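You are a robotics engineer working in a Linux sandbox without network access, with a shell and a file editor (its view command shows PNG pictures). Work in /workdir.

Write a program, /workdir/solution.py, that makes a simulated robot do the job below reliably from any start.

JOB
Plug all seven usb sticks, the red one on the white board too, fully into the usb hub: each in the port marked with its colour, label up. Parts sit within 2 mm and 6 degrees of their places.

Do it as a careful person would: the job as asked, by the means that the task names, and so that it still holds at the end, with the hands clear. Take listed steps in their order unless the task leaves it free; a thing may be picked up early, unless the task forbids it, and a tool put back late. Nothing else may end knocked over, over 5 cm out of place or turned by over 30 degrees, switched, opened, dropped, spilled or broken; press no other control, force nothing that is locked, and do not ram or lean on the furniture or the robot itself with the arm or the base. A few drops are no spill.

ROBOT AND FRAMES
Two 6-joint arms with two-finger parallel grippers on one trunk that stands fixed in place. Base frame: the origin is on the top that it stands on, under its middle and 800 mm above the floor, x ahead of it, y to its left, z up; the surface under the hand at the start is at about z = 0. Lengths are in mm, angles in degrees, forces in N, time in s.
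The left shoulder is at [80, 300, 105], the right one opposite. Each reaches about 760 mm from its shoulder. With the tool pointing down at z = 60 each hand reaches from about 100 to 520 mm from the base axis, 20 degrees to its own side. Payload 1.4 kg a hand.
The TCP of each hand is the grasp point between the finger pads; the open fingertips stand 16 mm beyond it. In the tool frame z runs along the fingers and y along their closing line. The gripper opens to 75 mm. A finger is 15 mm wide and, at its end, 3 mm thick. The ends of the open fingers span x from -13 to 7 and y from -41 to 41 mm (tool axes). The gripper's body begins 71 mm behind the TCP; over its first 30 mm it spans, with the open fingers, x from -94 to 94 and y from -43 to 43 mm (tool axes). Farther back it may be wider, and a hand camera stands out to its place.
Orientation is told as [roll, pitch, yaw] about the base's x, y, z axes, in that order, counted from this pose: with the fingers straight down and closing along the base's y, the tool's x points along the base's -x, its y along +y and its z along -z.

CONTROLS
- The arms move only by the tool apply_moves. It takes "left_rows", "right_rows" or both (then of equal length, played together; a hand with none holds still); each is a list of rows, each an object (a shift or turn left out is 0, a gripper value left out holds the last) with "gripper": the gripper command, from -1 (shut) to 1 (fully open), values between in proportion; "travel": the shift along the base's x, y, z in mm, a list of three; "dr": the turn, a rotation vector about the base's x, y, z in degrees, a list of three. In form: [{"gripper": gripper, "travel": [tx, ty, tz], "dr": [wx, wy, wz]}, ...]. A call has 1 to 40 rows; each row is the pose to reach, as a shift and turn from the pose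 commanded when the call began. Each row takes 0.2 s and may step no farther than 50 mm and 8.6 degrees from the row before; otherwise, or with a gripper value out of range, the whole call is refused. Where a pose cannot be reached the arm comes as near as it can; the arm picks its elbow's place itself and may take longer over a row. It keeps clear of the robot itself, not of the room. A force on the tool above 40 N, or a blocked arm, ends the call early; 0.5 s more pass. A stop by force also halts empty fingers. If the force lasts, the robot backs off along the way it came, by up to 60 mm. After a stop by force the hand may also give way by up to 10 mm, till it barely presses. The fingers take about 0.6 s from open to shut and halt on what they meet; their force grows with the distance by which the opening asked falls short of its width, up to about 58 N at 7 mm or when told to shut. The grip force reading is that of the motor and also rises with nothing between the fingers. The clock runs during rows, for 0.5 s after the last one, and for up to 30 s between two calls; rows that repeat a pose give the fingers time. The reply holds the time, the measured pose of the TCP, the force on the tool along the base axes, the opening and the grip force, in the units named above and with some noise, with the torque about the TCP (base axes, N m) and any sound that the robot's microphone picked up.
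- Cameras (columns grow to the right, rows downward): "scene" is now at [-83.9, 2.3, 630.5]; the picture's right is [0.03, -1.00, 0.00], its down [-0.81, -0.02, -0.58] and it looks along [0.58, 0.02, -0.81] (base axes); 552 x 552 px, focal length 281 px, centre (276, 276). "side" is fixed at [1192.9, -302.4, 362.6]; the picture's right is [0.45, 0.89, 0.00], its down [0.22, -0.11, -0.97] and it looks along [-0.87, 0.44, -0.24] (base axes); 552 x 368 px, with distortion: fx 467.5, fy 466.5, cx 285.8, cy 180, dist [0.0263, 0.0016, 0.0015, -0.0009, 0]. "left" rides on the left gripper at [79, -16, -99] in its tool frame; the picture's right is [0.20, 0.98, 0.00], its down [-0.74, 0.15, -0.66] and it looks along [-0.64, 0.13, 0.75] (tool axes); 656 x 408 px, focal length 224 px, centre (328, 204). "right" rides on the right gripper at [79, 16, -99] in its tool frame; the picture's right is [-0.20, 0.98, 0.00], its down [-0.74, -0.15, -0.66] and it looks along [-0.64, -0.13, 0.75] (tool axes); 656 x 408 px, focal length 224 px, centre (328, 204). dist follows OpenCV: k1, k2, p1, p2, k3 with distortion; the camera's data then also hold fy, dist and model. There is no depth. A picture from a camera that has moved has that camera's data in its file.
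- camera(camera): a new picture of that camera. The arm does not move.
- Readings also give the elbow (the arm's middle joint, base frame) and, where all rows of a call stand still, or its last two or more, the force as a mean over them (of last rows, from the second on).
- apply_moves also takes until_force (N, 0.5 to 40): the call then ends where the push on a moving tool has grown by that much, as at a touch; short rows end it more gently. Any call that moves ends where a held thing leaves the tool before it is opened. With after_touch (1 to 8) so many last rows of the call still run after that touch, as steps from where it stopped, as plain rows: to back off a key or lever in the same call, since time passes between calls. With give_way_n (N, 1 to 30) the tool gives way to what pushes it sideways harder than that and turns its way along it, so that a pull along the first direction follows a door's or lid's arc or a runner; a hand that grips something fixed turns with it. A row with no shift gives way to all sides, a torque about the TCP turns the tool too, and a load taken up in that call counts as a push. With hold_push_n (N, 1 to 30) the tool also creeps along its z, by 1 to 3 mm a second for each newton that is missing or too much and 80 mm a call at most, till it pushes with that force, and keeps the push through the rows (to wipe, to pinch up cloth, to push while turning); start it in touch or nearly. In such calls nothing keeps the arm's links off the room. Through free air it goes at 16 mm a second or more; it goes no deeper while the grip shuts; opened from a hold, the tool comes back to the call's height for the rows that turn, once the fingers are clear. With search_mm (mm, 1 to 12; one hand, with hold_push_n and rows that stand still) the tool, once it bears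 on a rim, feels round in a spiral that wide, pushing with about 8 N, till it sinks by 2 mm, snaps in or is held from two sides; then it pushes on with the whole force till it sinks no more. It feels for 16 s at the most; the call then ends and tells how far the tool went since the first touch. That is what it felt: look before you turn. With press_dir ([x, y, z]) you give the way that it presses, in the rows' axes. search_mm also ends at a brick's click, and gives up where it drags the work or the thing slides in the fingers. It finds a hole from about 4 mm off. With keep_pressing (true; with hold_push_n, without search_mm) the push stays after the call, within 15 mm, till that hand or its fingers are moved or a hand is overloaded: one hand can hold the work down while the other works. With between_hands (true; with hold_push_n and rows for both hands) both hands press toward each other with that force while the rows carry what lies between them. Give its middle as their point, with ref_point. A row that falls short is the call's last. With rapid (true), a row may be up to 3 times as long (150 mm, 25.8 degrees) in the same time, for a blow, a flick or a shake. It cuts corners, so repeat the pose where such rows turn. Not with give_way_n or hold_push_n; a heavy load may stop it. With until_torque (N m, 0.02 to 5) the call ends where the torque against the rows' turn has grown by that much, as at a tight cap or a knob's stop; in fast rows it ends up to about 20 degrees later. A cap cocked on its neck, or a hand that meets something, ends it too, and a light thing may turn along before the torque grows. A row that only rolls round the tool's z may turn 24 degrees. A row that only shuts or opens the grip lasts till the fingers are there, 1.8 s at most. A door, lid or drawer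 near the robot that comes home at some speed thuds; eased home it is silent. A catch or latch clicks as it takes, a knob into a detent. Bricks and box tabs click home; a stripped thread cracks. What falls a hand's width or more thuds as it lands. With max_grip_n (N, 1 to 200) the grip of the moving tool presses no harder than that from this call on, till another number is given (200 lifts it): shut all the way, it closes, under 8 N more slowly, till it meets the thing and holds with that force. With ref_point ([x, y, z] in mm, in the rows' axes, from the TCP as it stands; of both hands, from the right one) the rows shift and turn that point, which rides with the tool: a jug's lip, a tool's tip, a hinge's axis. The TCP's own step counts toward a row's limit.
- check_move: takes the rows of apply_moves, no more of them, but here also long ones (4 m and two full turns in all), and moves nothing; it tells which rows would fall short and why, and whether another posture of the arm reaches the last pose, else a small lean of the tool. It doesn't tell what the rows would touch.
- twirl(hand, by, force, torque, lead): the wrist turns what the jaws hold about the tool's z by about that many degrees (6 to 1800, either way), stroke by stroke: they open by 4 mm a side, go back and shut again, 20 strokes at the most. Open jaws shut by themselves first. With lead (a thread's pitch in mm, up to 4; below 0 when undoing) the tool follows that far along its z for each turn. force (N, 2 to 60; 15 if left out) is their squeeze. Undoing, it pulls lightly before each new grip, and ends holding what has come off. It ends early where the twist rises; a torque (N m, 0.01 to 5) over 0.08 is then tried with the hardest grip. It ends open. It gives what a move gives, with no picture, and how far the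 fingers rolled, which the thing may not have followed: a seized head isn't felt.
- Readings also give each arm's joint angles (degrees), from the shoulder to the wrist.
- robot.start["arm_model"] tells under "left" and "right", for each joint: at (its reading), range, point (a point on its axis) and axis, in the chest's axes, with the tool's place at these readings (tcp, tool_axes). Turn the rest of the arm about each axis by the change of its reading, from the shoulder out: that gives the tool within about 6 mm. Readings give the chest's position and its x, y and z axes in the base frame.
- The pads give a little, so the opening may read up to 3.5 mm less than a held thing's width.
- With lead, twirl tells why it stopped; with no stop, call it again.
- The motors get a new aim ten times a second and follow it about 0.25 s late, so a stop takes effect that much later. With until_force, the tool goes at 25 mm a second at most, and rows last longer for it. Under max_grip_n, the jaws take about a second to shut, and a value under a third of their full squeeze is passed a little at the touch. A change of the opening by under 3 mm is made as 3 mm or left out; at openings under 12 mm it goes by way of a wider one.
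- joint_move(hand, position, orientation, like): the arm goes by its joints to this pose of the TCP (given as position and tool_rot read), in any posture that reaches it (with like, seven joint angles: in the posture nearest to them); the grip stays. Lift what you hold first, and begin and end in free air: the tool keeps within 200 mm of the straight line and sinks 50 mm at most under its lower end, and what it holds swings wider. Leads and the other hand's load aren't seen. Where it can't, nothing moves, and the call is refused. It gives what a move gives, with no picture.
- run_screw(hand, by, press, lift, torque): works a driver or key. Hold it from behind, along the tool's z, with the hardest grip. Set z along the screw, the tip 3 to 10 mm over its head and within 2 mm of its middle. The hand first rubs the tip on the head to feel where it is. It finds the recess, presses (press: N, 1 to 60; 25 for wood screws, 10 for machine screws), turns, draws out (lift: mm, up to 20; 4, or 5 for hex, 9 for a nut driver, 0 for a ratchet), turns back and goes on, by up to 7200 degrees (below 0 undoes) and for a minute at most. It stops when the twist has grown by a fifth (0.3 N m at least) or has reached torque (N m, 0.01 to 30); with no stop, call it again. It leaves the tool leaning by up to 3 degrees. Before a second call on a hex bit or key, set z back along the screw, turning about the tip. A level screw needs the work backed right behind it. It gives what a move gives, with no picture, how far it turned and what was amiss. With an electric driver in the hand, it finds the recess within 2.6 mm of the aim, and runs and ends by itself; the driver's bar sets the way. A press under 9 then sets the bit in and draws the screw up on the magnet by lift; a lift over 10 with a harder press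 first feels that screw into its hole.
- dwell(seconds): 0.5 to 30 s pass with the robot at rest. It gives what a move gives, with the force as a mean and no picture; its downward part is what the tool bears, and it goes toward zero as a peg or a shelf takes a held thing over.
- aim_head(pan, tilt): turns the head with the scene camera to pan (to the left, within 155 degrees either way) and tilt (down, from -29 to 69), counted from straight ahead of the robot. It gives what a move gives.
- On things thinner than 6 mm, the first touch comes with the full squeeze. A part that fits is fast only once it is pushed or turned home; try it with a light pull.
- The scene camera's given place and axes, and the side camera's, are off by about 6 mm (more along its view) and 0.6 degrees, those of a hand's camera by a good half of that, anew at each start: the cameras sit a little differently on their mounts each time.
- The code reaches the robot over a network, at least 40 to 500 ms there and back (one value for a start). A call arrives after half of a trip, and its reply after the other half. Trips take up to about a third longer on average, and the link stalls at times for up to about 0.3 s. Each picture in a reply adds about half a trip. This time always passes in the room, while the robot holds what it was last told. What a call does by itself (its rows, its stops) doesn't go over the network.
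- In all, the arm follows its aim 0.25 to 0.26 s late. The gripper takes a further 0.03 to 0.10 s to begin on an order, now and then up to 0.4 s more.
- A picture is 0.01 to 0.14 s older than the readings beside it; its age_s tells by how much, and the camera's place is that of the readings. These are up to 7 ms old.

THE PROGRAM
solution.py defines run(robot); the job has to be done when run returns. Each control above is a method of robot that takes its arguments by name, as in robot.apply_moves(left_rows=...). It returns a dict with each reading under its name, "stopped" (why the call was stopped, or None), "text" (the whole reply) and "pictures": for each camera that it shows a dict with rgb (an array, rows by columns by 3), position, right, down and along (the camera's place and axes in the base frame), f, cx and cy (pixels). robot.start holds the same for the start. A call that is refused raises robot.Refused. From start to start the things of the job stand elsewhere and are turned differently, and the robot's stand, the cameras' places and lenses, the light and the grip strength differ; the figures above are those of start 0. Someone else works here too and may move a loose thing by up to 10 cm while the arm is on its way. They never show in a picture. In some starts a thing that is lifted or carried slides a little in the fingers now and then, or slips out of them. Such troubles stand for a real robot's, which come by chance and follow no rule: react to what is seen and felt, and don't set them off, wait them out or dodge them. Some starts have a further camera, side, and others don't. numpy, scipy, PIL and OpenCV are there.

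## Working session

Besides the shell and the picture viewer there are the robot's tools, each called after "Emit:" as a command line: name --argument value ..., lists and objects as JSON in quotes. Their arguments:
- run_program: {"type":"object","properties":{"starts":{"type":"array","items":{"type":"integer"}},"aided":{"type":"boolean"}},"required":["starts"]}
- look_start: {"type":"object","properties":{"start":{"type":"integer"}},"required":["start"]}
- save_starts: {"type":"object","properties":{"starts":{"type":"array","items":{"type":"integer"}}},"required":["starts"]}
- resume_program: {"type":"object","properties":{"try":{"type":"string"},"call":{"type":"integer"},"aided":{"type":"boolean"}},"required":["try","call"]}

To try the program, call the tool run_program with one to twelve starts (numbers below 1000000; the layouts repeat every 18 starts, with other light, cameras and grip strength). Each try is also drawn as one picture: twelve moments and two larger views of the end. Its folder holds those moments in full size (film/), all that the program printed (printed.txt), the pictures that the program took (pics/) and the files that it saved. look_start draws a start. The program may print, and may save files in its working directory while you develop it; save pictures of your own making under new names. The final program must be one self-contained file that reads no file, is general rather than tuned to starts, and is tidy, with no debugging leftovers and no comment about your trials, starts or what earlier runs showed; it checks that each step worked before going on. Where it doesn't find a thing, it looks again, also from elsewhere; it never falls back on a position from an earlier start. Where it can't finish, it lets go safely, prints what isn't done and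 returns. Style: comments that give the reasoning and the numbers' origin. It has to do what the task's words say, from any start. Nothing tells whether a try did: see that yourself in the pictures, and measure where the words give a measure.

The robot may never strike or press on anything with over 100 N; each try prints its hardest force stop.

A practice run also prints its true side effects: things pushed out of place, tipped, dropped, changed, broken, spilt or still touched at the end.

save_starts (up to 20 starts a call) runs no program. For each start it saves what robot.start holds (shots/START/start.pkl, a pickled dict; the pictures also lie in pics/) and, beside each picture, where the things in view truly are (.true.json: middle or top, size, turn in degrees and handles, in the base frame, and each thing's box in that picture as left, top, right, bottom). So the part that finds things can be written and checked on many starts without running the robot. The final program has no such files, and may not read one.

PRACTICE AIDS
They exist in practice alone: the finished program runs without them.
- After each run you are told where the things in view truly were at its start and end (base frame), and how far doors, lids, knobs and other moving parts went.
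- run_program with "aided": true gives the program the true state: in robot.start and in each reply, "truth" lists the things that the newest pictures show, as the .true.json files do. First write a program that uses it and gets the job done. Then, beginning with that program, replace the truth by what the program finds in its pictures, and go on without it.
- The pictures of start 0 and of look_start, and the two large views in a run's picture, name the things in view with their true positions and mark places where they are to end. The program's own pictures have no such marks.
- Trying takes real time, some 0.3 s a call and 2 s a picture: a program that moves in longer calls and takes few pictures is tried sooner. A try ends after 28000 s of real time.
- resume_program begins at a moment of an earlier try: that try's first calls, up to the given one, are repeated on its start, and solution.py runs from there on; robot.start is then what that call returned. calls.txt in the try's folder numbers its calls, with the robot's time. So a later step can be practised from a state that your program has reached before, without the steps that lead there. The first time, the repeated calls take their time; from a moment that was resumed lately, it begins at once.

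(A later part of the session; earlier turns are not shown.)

```bash
cd /workdir; wc -l dev/p[0-9].py dev/rec.py; cat dev/mk.sh
```

```text
    41 dev/p0.py
   154 dev/p1.py
   308 dev/p2.py
   248 dev/p3.py
   388 dev/p4.py
   270 dev/p5.py
   530 dev/p6.py
    38 dev/rec.py
  1977 total
#!/bin/sh
# dev build: mk.sh [extra.py]
cd /workdir; cat dev/p[0-9].py dev/rec.py $1 > solution.py; python3 -c "import solution"
```

```bash
cd /workdir; cat dev/p0.py dev/p1.py dev/rec.py
```

```text
"""Plugs seven usb sticks into the ports of their colour."""
import contextlib
import copy
import itertools
import re

import cv2
import numpy as np
from scipy.optimize import least_squares, linear_sum_assignment
from scipy.spatial.transform import Rotation
from scipy.special import ndtr

COLOURS = ("red", "white", "green", "orange", "black", "yellow", "blue")
# Print colours as sRGB, read off the labels and scaled so that white is 1.
TINT = {"red": (0.88, 0.12, 0.12), "white": (1.0, 1.0, 1.0), "green": (0.13, 0.58, 0.22),
        "orange": (0.98, 0.47, 0.11), "black": (0.15, 0.15, 0.16), "yellow": (0.98, 0.77, 0.12),
        "blue": (0.13, 0.29, 0.77)}

# Hub frame: on the table under the middle port, x into the hub, z up. All sizes come from
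# a bundle adjustment of hand camera pictures.
PORT_PITCH = 46.0
PORT_Z = 23.0
HUB_SIZE = (51.0, 320.0, 46.0)

# Stick frame: middle of the body's front face, x toward the plug, z toward the label.
BODY_LENGTH = 43.5
BODY_HALF_WIDTH = 9.35
BODY_HALF_HEIGHT = 4.0
PLUG_LENGTH = 13.5
PLUG_HALF_WIDTH = 5.95
PLUG_HALF_HEIGHT = 1.9
LABEL_X = -17.4
STICK_MIDDLE = (PLUG_LENGTH - BODY_LENGTH) / 2

# One finger in the tool frame as (x, distance outward from its pad, z), measured in the hands'
# own pictures. It is a thin blade that widens toward -x like a wedge.
TIP = np.array([2.0, 0.0, 14.3])
BLADE = np.array([(7, 0, 14.3), (7, 2.3, 14.3), (-3.5, 0, 14.3), (-3.5, 2.4, 14.3),
                  (6, 0, -12), (6, 8.2, -12), (-28.5, 0, -12), (-28.5, 3, -12)])
SHANK = np.array([*BLADE[4:], (10, 23, -55), (10, 23, -78), (10, 0, -78), (-50, 0, -38), (-50, 12, -50),
                  (-75, 0, -78)])
# ---------------------------------------------------------------------------- geometry

FINGERS_DOWN = np.diag([-1.0, 1.0, -1.0])


def frame(position=(0, 0, 0), roll=0.0, pitch=0.0, yaw=0.0):
    T = np.eye(4)
    T[:3, :3] = Rotation.from_euler("xyz", (roll, pitch, yaw), degrees=True).as_matrix()
    T[:3, 3] = position
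    return T


def tool_frame(position, roll=0.0, pitch=0.0, yaw=0.0):
    T = frame(position, roll, pitch, yaw)
    T[:3, :3] = T[:3, :3] @ FINGERS_DOWN
    return T


def inv(T):
    out = np.eye(4)
    out[:3, :3] = T[:3, :3].T
    out[:3, 3] = -T[:3, :3].T @ T[:3, 3]
    return out


def carry(T, points):
    return np.asarray(points, float) @ T[:3, :3].T + T[:3, 3]


def nudge(x):
    """The frame for a shift (mm) and a rotation vector (degrees)."""
    T = np.eye(4)
    T[:3, :3] = cv2.Rodrigues(np.radians(np.asarray(x[3:6], float)))[0]
    T[:3, 3] = x[:3]
    return T


def turn_of(R):
    return Rotation.from_matrix(R[:3, :3]).as_rotvec(degrees=True)


def offset(T):
    """The inverse of nudge."""
    return np.r_[T[:3, 3], turn_of(T)]


def gap(goal, now):
    """Shift and turn along the base axes that lead from one pose to another."""
    return np.r_[goal[:3, 3] - now[:3, 3], turn_of(goal[:3, :3] @ now[:3, :3].T)]


def moved(T, step):
    """The inverse of gap."""
    out = nudge(np.r_[0, 0, 0, step[3:]]) @ T
    out[:3, 3] = T[:3, 3] + step[:3]
    return out


def heading(T):
    return float(np.degrees(np.arctan2(T[1, 0], T[0, 0])))


def wrap(angle):
    return (angle + 180.0) % 360.0 - 180.0


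def raised(T, dz):
    return frame((0, 0, dz)) @ T


def back(T, distance):
    """A tool pose, drawn back along the fingers."""
    return T @ frame((0, 0, -distance))


def fingers(shape, opening):
    """The corners of a finger part for both fingers, in the tool frame."""
    half = shape + (0, opening / 2, 0)
    return half, half * (1, -1, 1)


def carry_each(T, points):
    """carry for a stack of frames."""
    return points @ T[..., :3, :3].swapaxes(-1, -2) + T[..., None, :3, 3]


class Chain:
    """An arm's joints, from the model that the robot gives at the start. All methods take stacks."""

    def __init__(self, model, chest):
        self.used = [i for i, axis in enumerate(model["axis"]) if np.any(axis)]
        self.at = np.array(model["at"])[self.used]
        self.low, self.high = np.array(model["range"], float)[self.used].T
        # The elbow is straight at a reading of 14 degrees; the arm is kept from snapping through.
        self.low[2] = 20
        axes = np.array(model["axis"])[self.used]
        self.axes = axes / np.linalg.norm(axes, axis=1, keepdims=True)
        self.points = np.array(model["point"])[self.used] + chest
        self.tool = frame(np.array(model["tcp"]) + chest)
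        self.tool[:3, :3] = Rotation.from_matrix(np.array(model["tool_axes"]).T).as_matrix()
        self.cross = np.array([np.cross(np.eye(3), axis) for axis in self.axes])
        self.foot = self.points[0, :2]

    def forward(self, q):
        """The tool's pose, and a point and the direction of each joint's axis."""
        angles = np.radians(q - self.at)[..., None, None]
        turns = np.eye(3) + np.sin(angles) * self.cross + (1 - np.cos(angles)) * (self.cross @ self.cross)
        links = np.zeros((*turns.shape[:-2], 4, 4))
        links[..., :3, :3], links[..., 3, 3] = turns, 1
        links[..., :3, 3] = self.points - (turns @ self.points[..., None])[..., 0]
        for i in range(1, 6):
            links[..., i, :, :] = links[..., i - 1, :, :] @ links[..., i, :, :]
        points, axes = ((links[..., :3, :3] @ v[..., None])[..., 0] for v in (self.points, self.axes))
        return links[..., 5, :, :] @ self.tool, points + links[..., :3, 3], axes

    def weight_torques(self, q):
        """Torques (N m) of the links' weights, with masses (kg) usual for an arm of this size."""
        _, points, axes = self.forward(q)
        torques = np.zeros(np.shape(q))
        for last, ends, mass in ((1, [1, 2], 1.5), (2, [2, 3], 1.0), (3, [4], 0.45), (5, [5], 0.9)):
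            arm = (points[..., ends, :].mean(-2, keepdims=True) - points) / 1000
            torques += 9.81 * mass * (axes[..., 1] * arm[..., 0] - axes[..., 0] * arm[..., 1]) * (np.arange(6) <= last)
        return torques

    def first_guess(self, T):
        """The starting posture, swung toward the tool pose T."""
        wrist = carry_each(T, np.array([(-44, 0, -170)]))[..., 0, :2] - self.foot
        bearing = np.degrees(np.arctan2(wrist[..., 1], wrist[..., 0]))
        yaw = np.degrees(np.arctan2(-T[..., 1, 0], -T[..., 0, 0]))
        q = np.tile(self.at, (*bearing.shape, 1))
        q[..., 0], q[..., 5] = bearing * self.axes[0, 2], wrap(yaw - bearing) * np.sign(self.axes[5, 2])
        return q

    def solve(self, T, q, bend=lambda q: 0, margin=0.0):
        """The joint angles from q on that come nearest to T, and the miss in mm or degrees.

        bend(q) is what the true angles have over q. The joints keep margin degrees from their limits.
        """
        low, high = self.low + margin, self.high - margin
        q = np.clip(np.broadcast_to(q, (*T.shape[:-2], 6)), low, high)
        for _ in range(18):
            now, points, axes = self.forward(q + bend(q))
            turn = np.degrees(np.cross(now[..., :3, :3], T[..., :3, :3], axis=-2).sum(-1) / 2)
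            miss = np.concatenate([T[..., :3, 3] - now[..., :3, 3], turn], -1)
            size = np.linalg.norm(miss, axis=-1)
            if size.max() < 0.02:
                break
            J = np.concatenate([np.radians(np.cross(axes, now[..., None, :3, 3] - points)), axes], -1)
            pull = (J @ miss[..., None])[..., 0]
            J[((q <= low) & (pull < 0)) | ((q >= high) & (pull > 0))] = 0
            damping = (0.001 + 0.01 * size)[..., None, None] * np.eye(6)
            step = np.linalg.solve(J @ J.swapaxes(-1, -2) + damping, J @ miss[..., None])[..., 0]
            q = np.clip(q + step / np.maximum(1, np.abs(step).max(-1, keepdims=True) / 25), low, high)
        return q, size


# dev only
import pickle, time
np.set_printoptions(suppress=True, linewidth=190)
REC = None
class Recorder:
    def __init__(self, robot):
        global REC
        REC = self
        self._r = robot; self.start = robot.start; self.Refused = robot.Refused; self.log = [('start', {}, robot.start)]
        self.spent = {}; self.n = {}; self.kept = []; self.lines = []; self.shots = 0; self.loud = 0; self.calls = 0; self.t = 0; self.truth = None; self.t0 = time.time()
    def __getattr__(self, name):
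        f = getattr(self._r, name)
        def call(**k):
            t=time.time(); o = f(**k); self.spent[name]=self.spent.get(name,0)+time.time()-t; self.n[name]=self.n.get(name,0)+1; self.calls += name != 'check_move'; self.t = o.get('t', self.t)
            if name == 'camera': self.shots += 1; self.truth = o.get('truth')
            self.log.append((name, k, {**{a: b for a, b in o.items() if a != 'pictures'}, 'call': self.calls,
                                       'pictures': {c: {a: b for a, b in p.items() if a != 'rgb'} for c, p in o.get('pictures', {}).items()}}))
            return o
        return call
    def save(self):
        print('real', round(time.time() - self.t0), 'cpu', round(time.process_time()), 'sim', round(self.t), 'loud', self.loud)
        pickle.dump(self.log, open('log.pkl', 'wb')); pickle.dump(self.kept, open('kept.pkl', 'wb')); open('notes.txt', 'w').write('\n'.join(self.lines) + '\n')
def note(*a, quiet=False):
    line = ' '.join(map(str, a)).replace('np.float64', '').replace('array', '')
    REC.lines.append('%4d %5.0f ' % (REC.calls, REC.t) + line)
    if not quiet:
        REC.loud += 1
        if REC.loud < 4: print(REC.calls, line[:100])
def keep(tag, view, **data):
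    REC.kept.append(dict(data, tag=tag, call=view.call, truth=view.truth, pose=view.pose, f=view.f, centre=view.centre, hidden=cv2.imencode('.png', view.hidden)[1]))
_init = View.__init__
def _view(self, *a):
    _init(self, *a); self.call, self.truth = REC.calls, REC.truth
View.__init__ = _view
def rpy(T): return Rotation.from_matrix(T[:3, :3]).as_euler('xyz', degrees=True)
def show(T): return np.r_[T[:3, 3], rpy(T)].round(2)
```

```bash
cd /workdir; cat dev/p6.py | head -280
```

```text
# ---------------------------------------------------------------------------- the job

# Where a hand looks out over its half of the table: bearing, radius and turn as in Hand.at_station.
LOOKOUTS = ((10, 400, 10), (0, 260, -100), (-20, 300, 10), (-40, 260, -90), (-60, 300, 10))
# A plug slides in freely for 5 mm, resists from there on, and snaps home from about 8 mm.
SEATED = 11.2
UP = np.array([0.0, 0.0, 1.0])


class Lost(Trouble):
    """A stick is not where it was thought to be."""


class Moved(Trouble):
    """A stick was moved while the hand came down to it."""


def lying(S):
    return stick_at(middle_of(S), heading(S))


def recognise(view, S, kind, turn, least):
    """The pose of a stick that lies at the height of S, within 13 pixels and turn degrees of it, or None."""
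    guesses = [inv(view.pose) @ stick_at(middle_of(S), heading(S) + k * turn) for k in (-1, 0, 1)]
    score, T = max((match_stick(view, T, kind, 13, True) for T in guesses), key=lambda match: match[0])
    fit = fit_stick(view, T, kind, at_known_distance(T, (5, 5, 5, 0.7, 0.7, 4))) if score > least else None
    keep("inspect", view, colour=kind, S=S, fit=fit)  # DEV
    note("  inspect", kind, round(score, 2), fit and (round(fit[2], 2), offset(inv(S) @ view.pose @ fit[0]).round(1)), quiet=True)  # DEV
    if fit is None:
        return None
    found = lying(view.pose @ fit[0])
    return along_sight(found, view.pose[:3, 3], UP, S[2, 3] - found[2, 3])


def confirm(view, S, kind, score):
    """The exact pose of something that looks like a stick by the given score, or None if it is none."""
    fit = fit_stick(view, inv(view.pose) @ S, kind, within((8, 8, 1 if S[2, 3] > 35 else 4, 1, 1, 6)))
    note("  spot", kind, round(score, 2), middle_of(S).round(), round(heading(S)), fit and (round(fit[1], 2), round(fit[2], 2), colour_of(view, fit[0], kind), round(match_stick(view, fit[0], kind, 2, True)[0], 2)), quiet=True)  # DEV
    if fit is None or colour_of(view, fit[0], kind) != kind:
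        return None
    close = match_stick(view, fit[0], kind, 2, True)[0]
    if kind == "white":
        # Shadows and the hub's labels can look like this stick, but they lack its lettering.
        sure = fit[1] > 0.35 and close > 0.5
    else:
        sure = fit[2] < 0.65 and (score > 0.62 or close > 0.7)
    return lying(view.pose @ fit[0]) if sure else None


def tip_in(port, S):
    """Where the tip of the plug is in a port's frame."""
    return (inv(port) @ S @ PLUG_TIP)[:3, 3]


def pitched(S, x, pitch):
    """A stick's pose, pitched about the point x of its axis."""
    return S @ frame((x, 0, 0), pitch=pitch) @ frame((-x, 0, 0))


class Job:
    def __init__(self, robot):
        self.robot = robot
        self.hands = [Hand(robot, side) for side in ("left", "right")]
        self.hands[0].partner, self.hands[1].partner = self.hands[::-1]
        # sticks holds the poses as far as known; depths holds those sticks that were let go in their ports.
        self.sticks, self.depths, self.leads, self.views = {}, {}, {}, []
        self.surveys, self.searches = 0, dict.fromkeys(COLOURS, 0)
        # What each stick may look like from above, the likelier kind first.
        self.kinds = {colour: [colour] for colour in COLOURS}

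    def scene(self):
        picture = self.robot.camera(camera="scene")["pictures"]["scene"]
        return View(picture, camera_pose(picture))

    def others(self, colour):
        return [S for name, S in self.sticks.items() if name != colour]

    def doubt_side(self, colour):
        self.kinds[colour] = [colour, colour + UNDERSIDE]

    def seated(self, colour):
        return self.depths.get(colour, 0) > SEATED

    def measure_hub(self):
        found = find_hub(self.scene())
        for pan, tilt in ((0, 55), (20, 50), (-20, 50), (0, 68)):
            if found is None:
                for hand in self.hands:
                    hand.park()
                self.robot.aim_head(pan=pan, tilt=tilt)
                found = find_hub(self.scene())
        if found is None:
            raise Trouble("the hub was not found")
        self.hub = HubSurvey(self.hands, *found)
        for hand in self.hands:
            if not (self.hub.calibrate(hand) or self.hub.calibrate(hand)):
                raise Trouble(f"the {hand.side} hand's camera does not make out the hub")
        self.planner = Planner(self.hub)

    # ------------------------------------------------------------------------ finding sticks

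    def survey(self):
        """Pictures of the whole table, each time from somewhat different places."""
        shift = (0, 9, -9)[self.surveys % 3]
        self.surveys += 1
        for hand in self.hands:
            hand.park()
        self.views, self.leads = [self.scene()], {}
        for hand in self.hands:
            for bearing, radius, turn in LOOKOUTS:
                with contextlib.suppress(Trouble):
                    # Nearly shut fingers hide least.
                    hand.travel(hand.at_station(bearing + shift, radius + shift, 135, -5, turn), 20)
                    self.views.append(hand.look())
            hand.park()
        for view in self.views: keep("survey", view)  # DEV

    def blind(self):
        return [self.hub.corners, *(carry(self.sticks[colour], stick_corners(2)) for colour in self.depths)]

    def leads_for(self, colour):
        """The places where the survey shows something like this stick, likeliest first."""
        if colour not in self.leads:
            found = []
            for view, kind in itertools.product(self.views, self.kinds[colour]):
                camera = view.pose[:3, 3]
                for x, y in itertools.product((130, 370, 610), (-330, -90, 150, 390)):
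                    # The white board, 13 mm thick, lies far out on the left.
                    centre = np.array([x, y, 17 if x > 500 and y > 0 else 4])
                    # Beyond 5.5 mm a pixel a stick is only a speck.
                    if np.sum((camera - centre) ** 2) / (view.f * camera[2]) < 5.5:
                        found += find_sticks(view, kind, centre, 125, self.blind())
                # Later on a stick may also have fallen onto the hub.
                for y in (-85, 85) * (self.surveys > 1):
                    found += [(score, S) for score, S in find_sticks(view, kind, carry(self.hub.pose, (25, y, ON_HUB)), 90)
                              if score > 0.66 and self.hub.is_under(S)]
            groups = []
            for score, S in sorted(found, key=lambda entry: -entry[0]):
                group = next((g for g in groups if np.linalg.norm(middle_of(g[1]) - middle_of(S)) < 35), None)
                if group is None:
                    groups.append(group := [0.0, S])
                group[0] += max(0.0, score - 0.4) ** 2
            groups.sort(key=lambda g: -g[0])
            self.leads[colour] = [S for weight, S in groups[:3] if weight > max(0.03, 0.25 * groups[0][0])]
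            note("leads", colour, [(round(w, 2), *middle_of(S)[:2].round().tolist(), round(heading(S))) for w, S in groups[:3]], quiet=True)  # DEV
        return self.leads[colour]

    def search(self, colour):
        """The next place to look for a stick; where none is left, the table is surveyed anew."""
        if not self.leads_for(colour) and self.searches[colour] < 3:
            self.searches[colour] += 1
            self.survey()
        if not self.leads_for(colour):
            raise Lost("it is nowhere to be seen")
        return self.leads[colour].pop(0)

    def spot(self, hand, colour):
        """Finds a stick from 70 mm above where it should be; it may have been moved by 100 mm."""
        view, middle = hand.look(), middle_of(self.sticks[colour])
        keep("spot", view, colour=self.kinds[colour][0], S=self.sticks[colour])  # DEV
        if middle[2] > 35:
            # Among the hub's labels only the pattern on a stick's own top is sure to stand out.
            found = recognise(view, self.sticks[colour], self.kinds[colour][0], 8, 0.48)
            if found is not None:
                del self.kinds[colour][1:]
                return found
        likes = [(score, S, kind) for kind in self.kinds[colour]
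                 for level, blind in ((4 if middle[2] > 35 else middle[2], self.blind()), (ON_HUB, ()))
                 for score, S in find_sticks(view, kind, (*middle[:2], level), 125, blind)
                 if score > 0.52 and (level < 35 or self.hub.is_under(S))]
        # A stick on the table can also be taken for one on the hub, so the level that it should have goes first.
        for score, S, kind in sorted(likes, key=lambda like: 0.15 * (abs(like[1][2, 3] - middle[2]) > 20) - like[0]):
            found = confirm(view, S, kind, score)
            if found is not None:
                self.kinds[colour] = [kind]
                return found
        raise Lost("it is not where it seemed to be")

    def inspect(self, hand, colour):
        """The pose of the stick that lies just below the fingertips, and the camera's place."""
        view, S = hand.look(), self.sticks[colour]
        camera = view.pose[:3, 3]
        if S[2, 3] > 35:
            S = along_sight(S, camera, UP, ON_HUB - S[2, 3])
        found = recognise(view, S, self.kinds[colour][0], 4, 0.38)
        if found is None:
            raise Moved("it is no longer under the hand")
        return found, camera

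    def see_hub(self, view, S):
        """The hub's pose as it shows behind a stick at S. Between the two, the arm's errors cancel."""
        view = copy.deepcopy(view)
        for stick in (S, *(self.sticks[colour] for colour in self.depths)):
            view.hide(inv(view.pose) @ stick, stick_corners(1.5), 2)
        seen = fit_hub(view, inv(view.pose) @ self.hub.pose, self.hub.marks, 16)
        note("    hub", seen and (round(seen[2], 1), (carry(view.pose @ seen[0] @ inv(self.hub.pose), S[:3, 3]) - S[:3, 3]).round(1), turn_of(view.pose @ seen[0] @ inv(self.hub.pose)).round(1)), quiet=True)  # DEV
        return self.hub.pose if seen is None else view.pose @ seen[0]

    def see_load(self, hand, colour, grip):
        """Checks that the stick is still held and measures how. Returns the view and the hub's pose."""
        # In a rolled grip the fingers come 0.1 mm closer for each degree that the stick rolls on.
        if not (hand.width - 0.65 if grip.roll else grip.widths[0]) < hand.opening < grip.widths[1]:
            raise Trouble("the stick has slipped")
        view, S, kind = hand.look(), hand.pose @ hand.held, self.kinds[colour][0]
        prior = inv(view.pose) @ S
        # The pads keep the stick from rolling, but in a rolled grip it tips by a few degrees as it is lifted.
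        fit = fit_stick(view, prior, kind, at_known_distance(prior, (2, 1.5, 2, 0.1, 4 if grip.roll else 1, 1.5)))
        # A stick that slides in the fingers also turns between the pads. That is believed only if it fits clearly better.
        score, T = max((match_stick(view, pitched(prior, grip.pose[0, 3], pitch), kind, 12, True) for pitch in (0, -12, 12)),
                       key=lambda match: match[0])
        slid = None  # DEV
        if score > 0.45 and np.abs(gap(T, prior)).max() > 1.5:
            slid = fit_stick(view, T, kind, at_known_distance(prior, (5, 2, 5, 0.1, 8, 2)), prior)
            if slid is not None and slid[2] < (0.75 if fit is None else fit[2] - 0.05):
                fit = slid
        keep("load", view, colour=kind, S=S, fit=fit, held=hand.held)  # DEV
        note("  load", colour, round(score, 2), slid and (round(slid[2], 2), fit is slid), fit and (round(fit[2], 2), offset(inv(prior) @ fit[0]).round(1)), quiet=fit is None or fit is not slid)  # DEV
        if fit is not None:
            hand.held = inv(hand.pose) @ view.pose @ fit[0]
        return view, self.see_hub(view, hand.pose @ hand.held)

    def see_depth(self, view, port, colour):
        """How deep a stick is in its port, or None if it is not there."""
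        port = inv(view.pose) @ port
        # A plug that is only part way in may hang.
        guesses = [pitched(on_axis(port, depth), PLUG_LENGTH - depth, pitch) for depth in (4, 7, 10, 13)
                   for pitch in ((0,) if depth > 10 else (0, -8, -16))]
        matches = [match_stick(view, T, colour, 2, True) for T in guesses]
        best = int(np.argmax([score for score, _ in matches]))
        fit = fit_stick(view, matches[best][1], colour, within((3, 0.4, 0.3, 1, 1.5, 1)), guesses[best])
        keep("depth", view, colour=colour, S=view.pose @ guesses[best], fit=fit)  # DEV
        note("  depth", colour, round(matches[best][0], 2), best, fit and (round(fit[2], 2), offset(inv(port) @ fit[0] @ PLUG_TIP).round(1)), quiet=True)  # DEV
        return tip_in(port, fit[0])[0] if fit is not None and matches[best][0] > 0.3 else None

    # ------------------------------------------------------------------------ handling sticks

    def approach(self, colour):
        """Brings a hand over a stick, set for its next carry, and returns that carry."""
        ready = None
        for attempt in range(5):
            guess = self.sticks[colour]
            kind = self.kinds[colour][0]
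            step = self.planner.plan(guess, "over" if UNDERSIDE in kind else colour, self.others(colour), ready)
            if step is None:
                raise Lost("there is no way to take it to its port")
            hand, grip = step[:2]
            over = back(guess @ grip.pose, 70)
            if (hand, grip) == ready and np.abs(gap(over, hand.pose)).max() < 20:
                return step
            hand.partner.park()
            try:
                hand.travel(over, grip.opening)
            except Trouble as trouble:  # DEV
                note("!! approach", colour, hand.side, grip.name, str(trouble)[:80])  # DEV
                self.planner.doubt(step[2], hand, grip)
                continue
            self.sticks[colour], ready = self.spot(hand, colour), (hand, grip)
            # Views from two postures disagree by a few mm, which must not change the plan to and fro.
            if np.abs(gap(self.sticks[colour], guess)).max() < 6 + 3 * attempt and [kind] == self.kinds[colour]:
                return step
        raise Trouble("it does not stay in one place")

    def feel_ground(self, hand, grip, S):
        """How much higher than thought a stick lies, from touching the ground beside it with some 4 N."""
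        for press in (5, 11, 17):
            hand.glide(raised(S @ grip.pose, -press), 6)
            rise = (carry(hand.pose, TIP) - carry(S @ grip.pose, TIP))[2]
            note("  ground", press, round(rise, 1), "z", round(S[2, 3] + rise, 1), hand.force, quiet=True)  # DEV
            if rise > 2.5 - press:
                hand.follow(hand.line(raised(S @ grip.pose, rise + 3)))
                return rise
        raise Trouble("the fingers find no ground")

    def grasp(self, hand, grip, S, press):
        """Goes down to a stick, press mm beyond touching what it lies on, and shuts gently on it."""
        hand.glide(raised(S @ grip.pose, -press), 8)
        # The fingers centre and straighten the stick; the other errors of the hold remain.
        error = offset(inv(S @ grip.pose) @ hand.pose)
```

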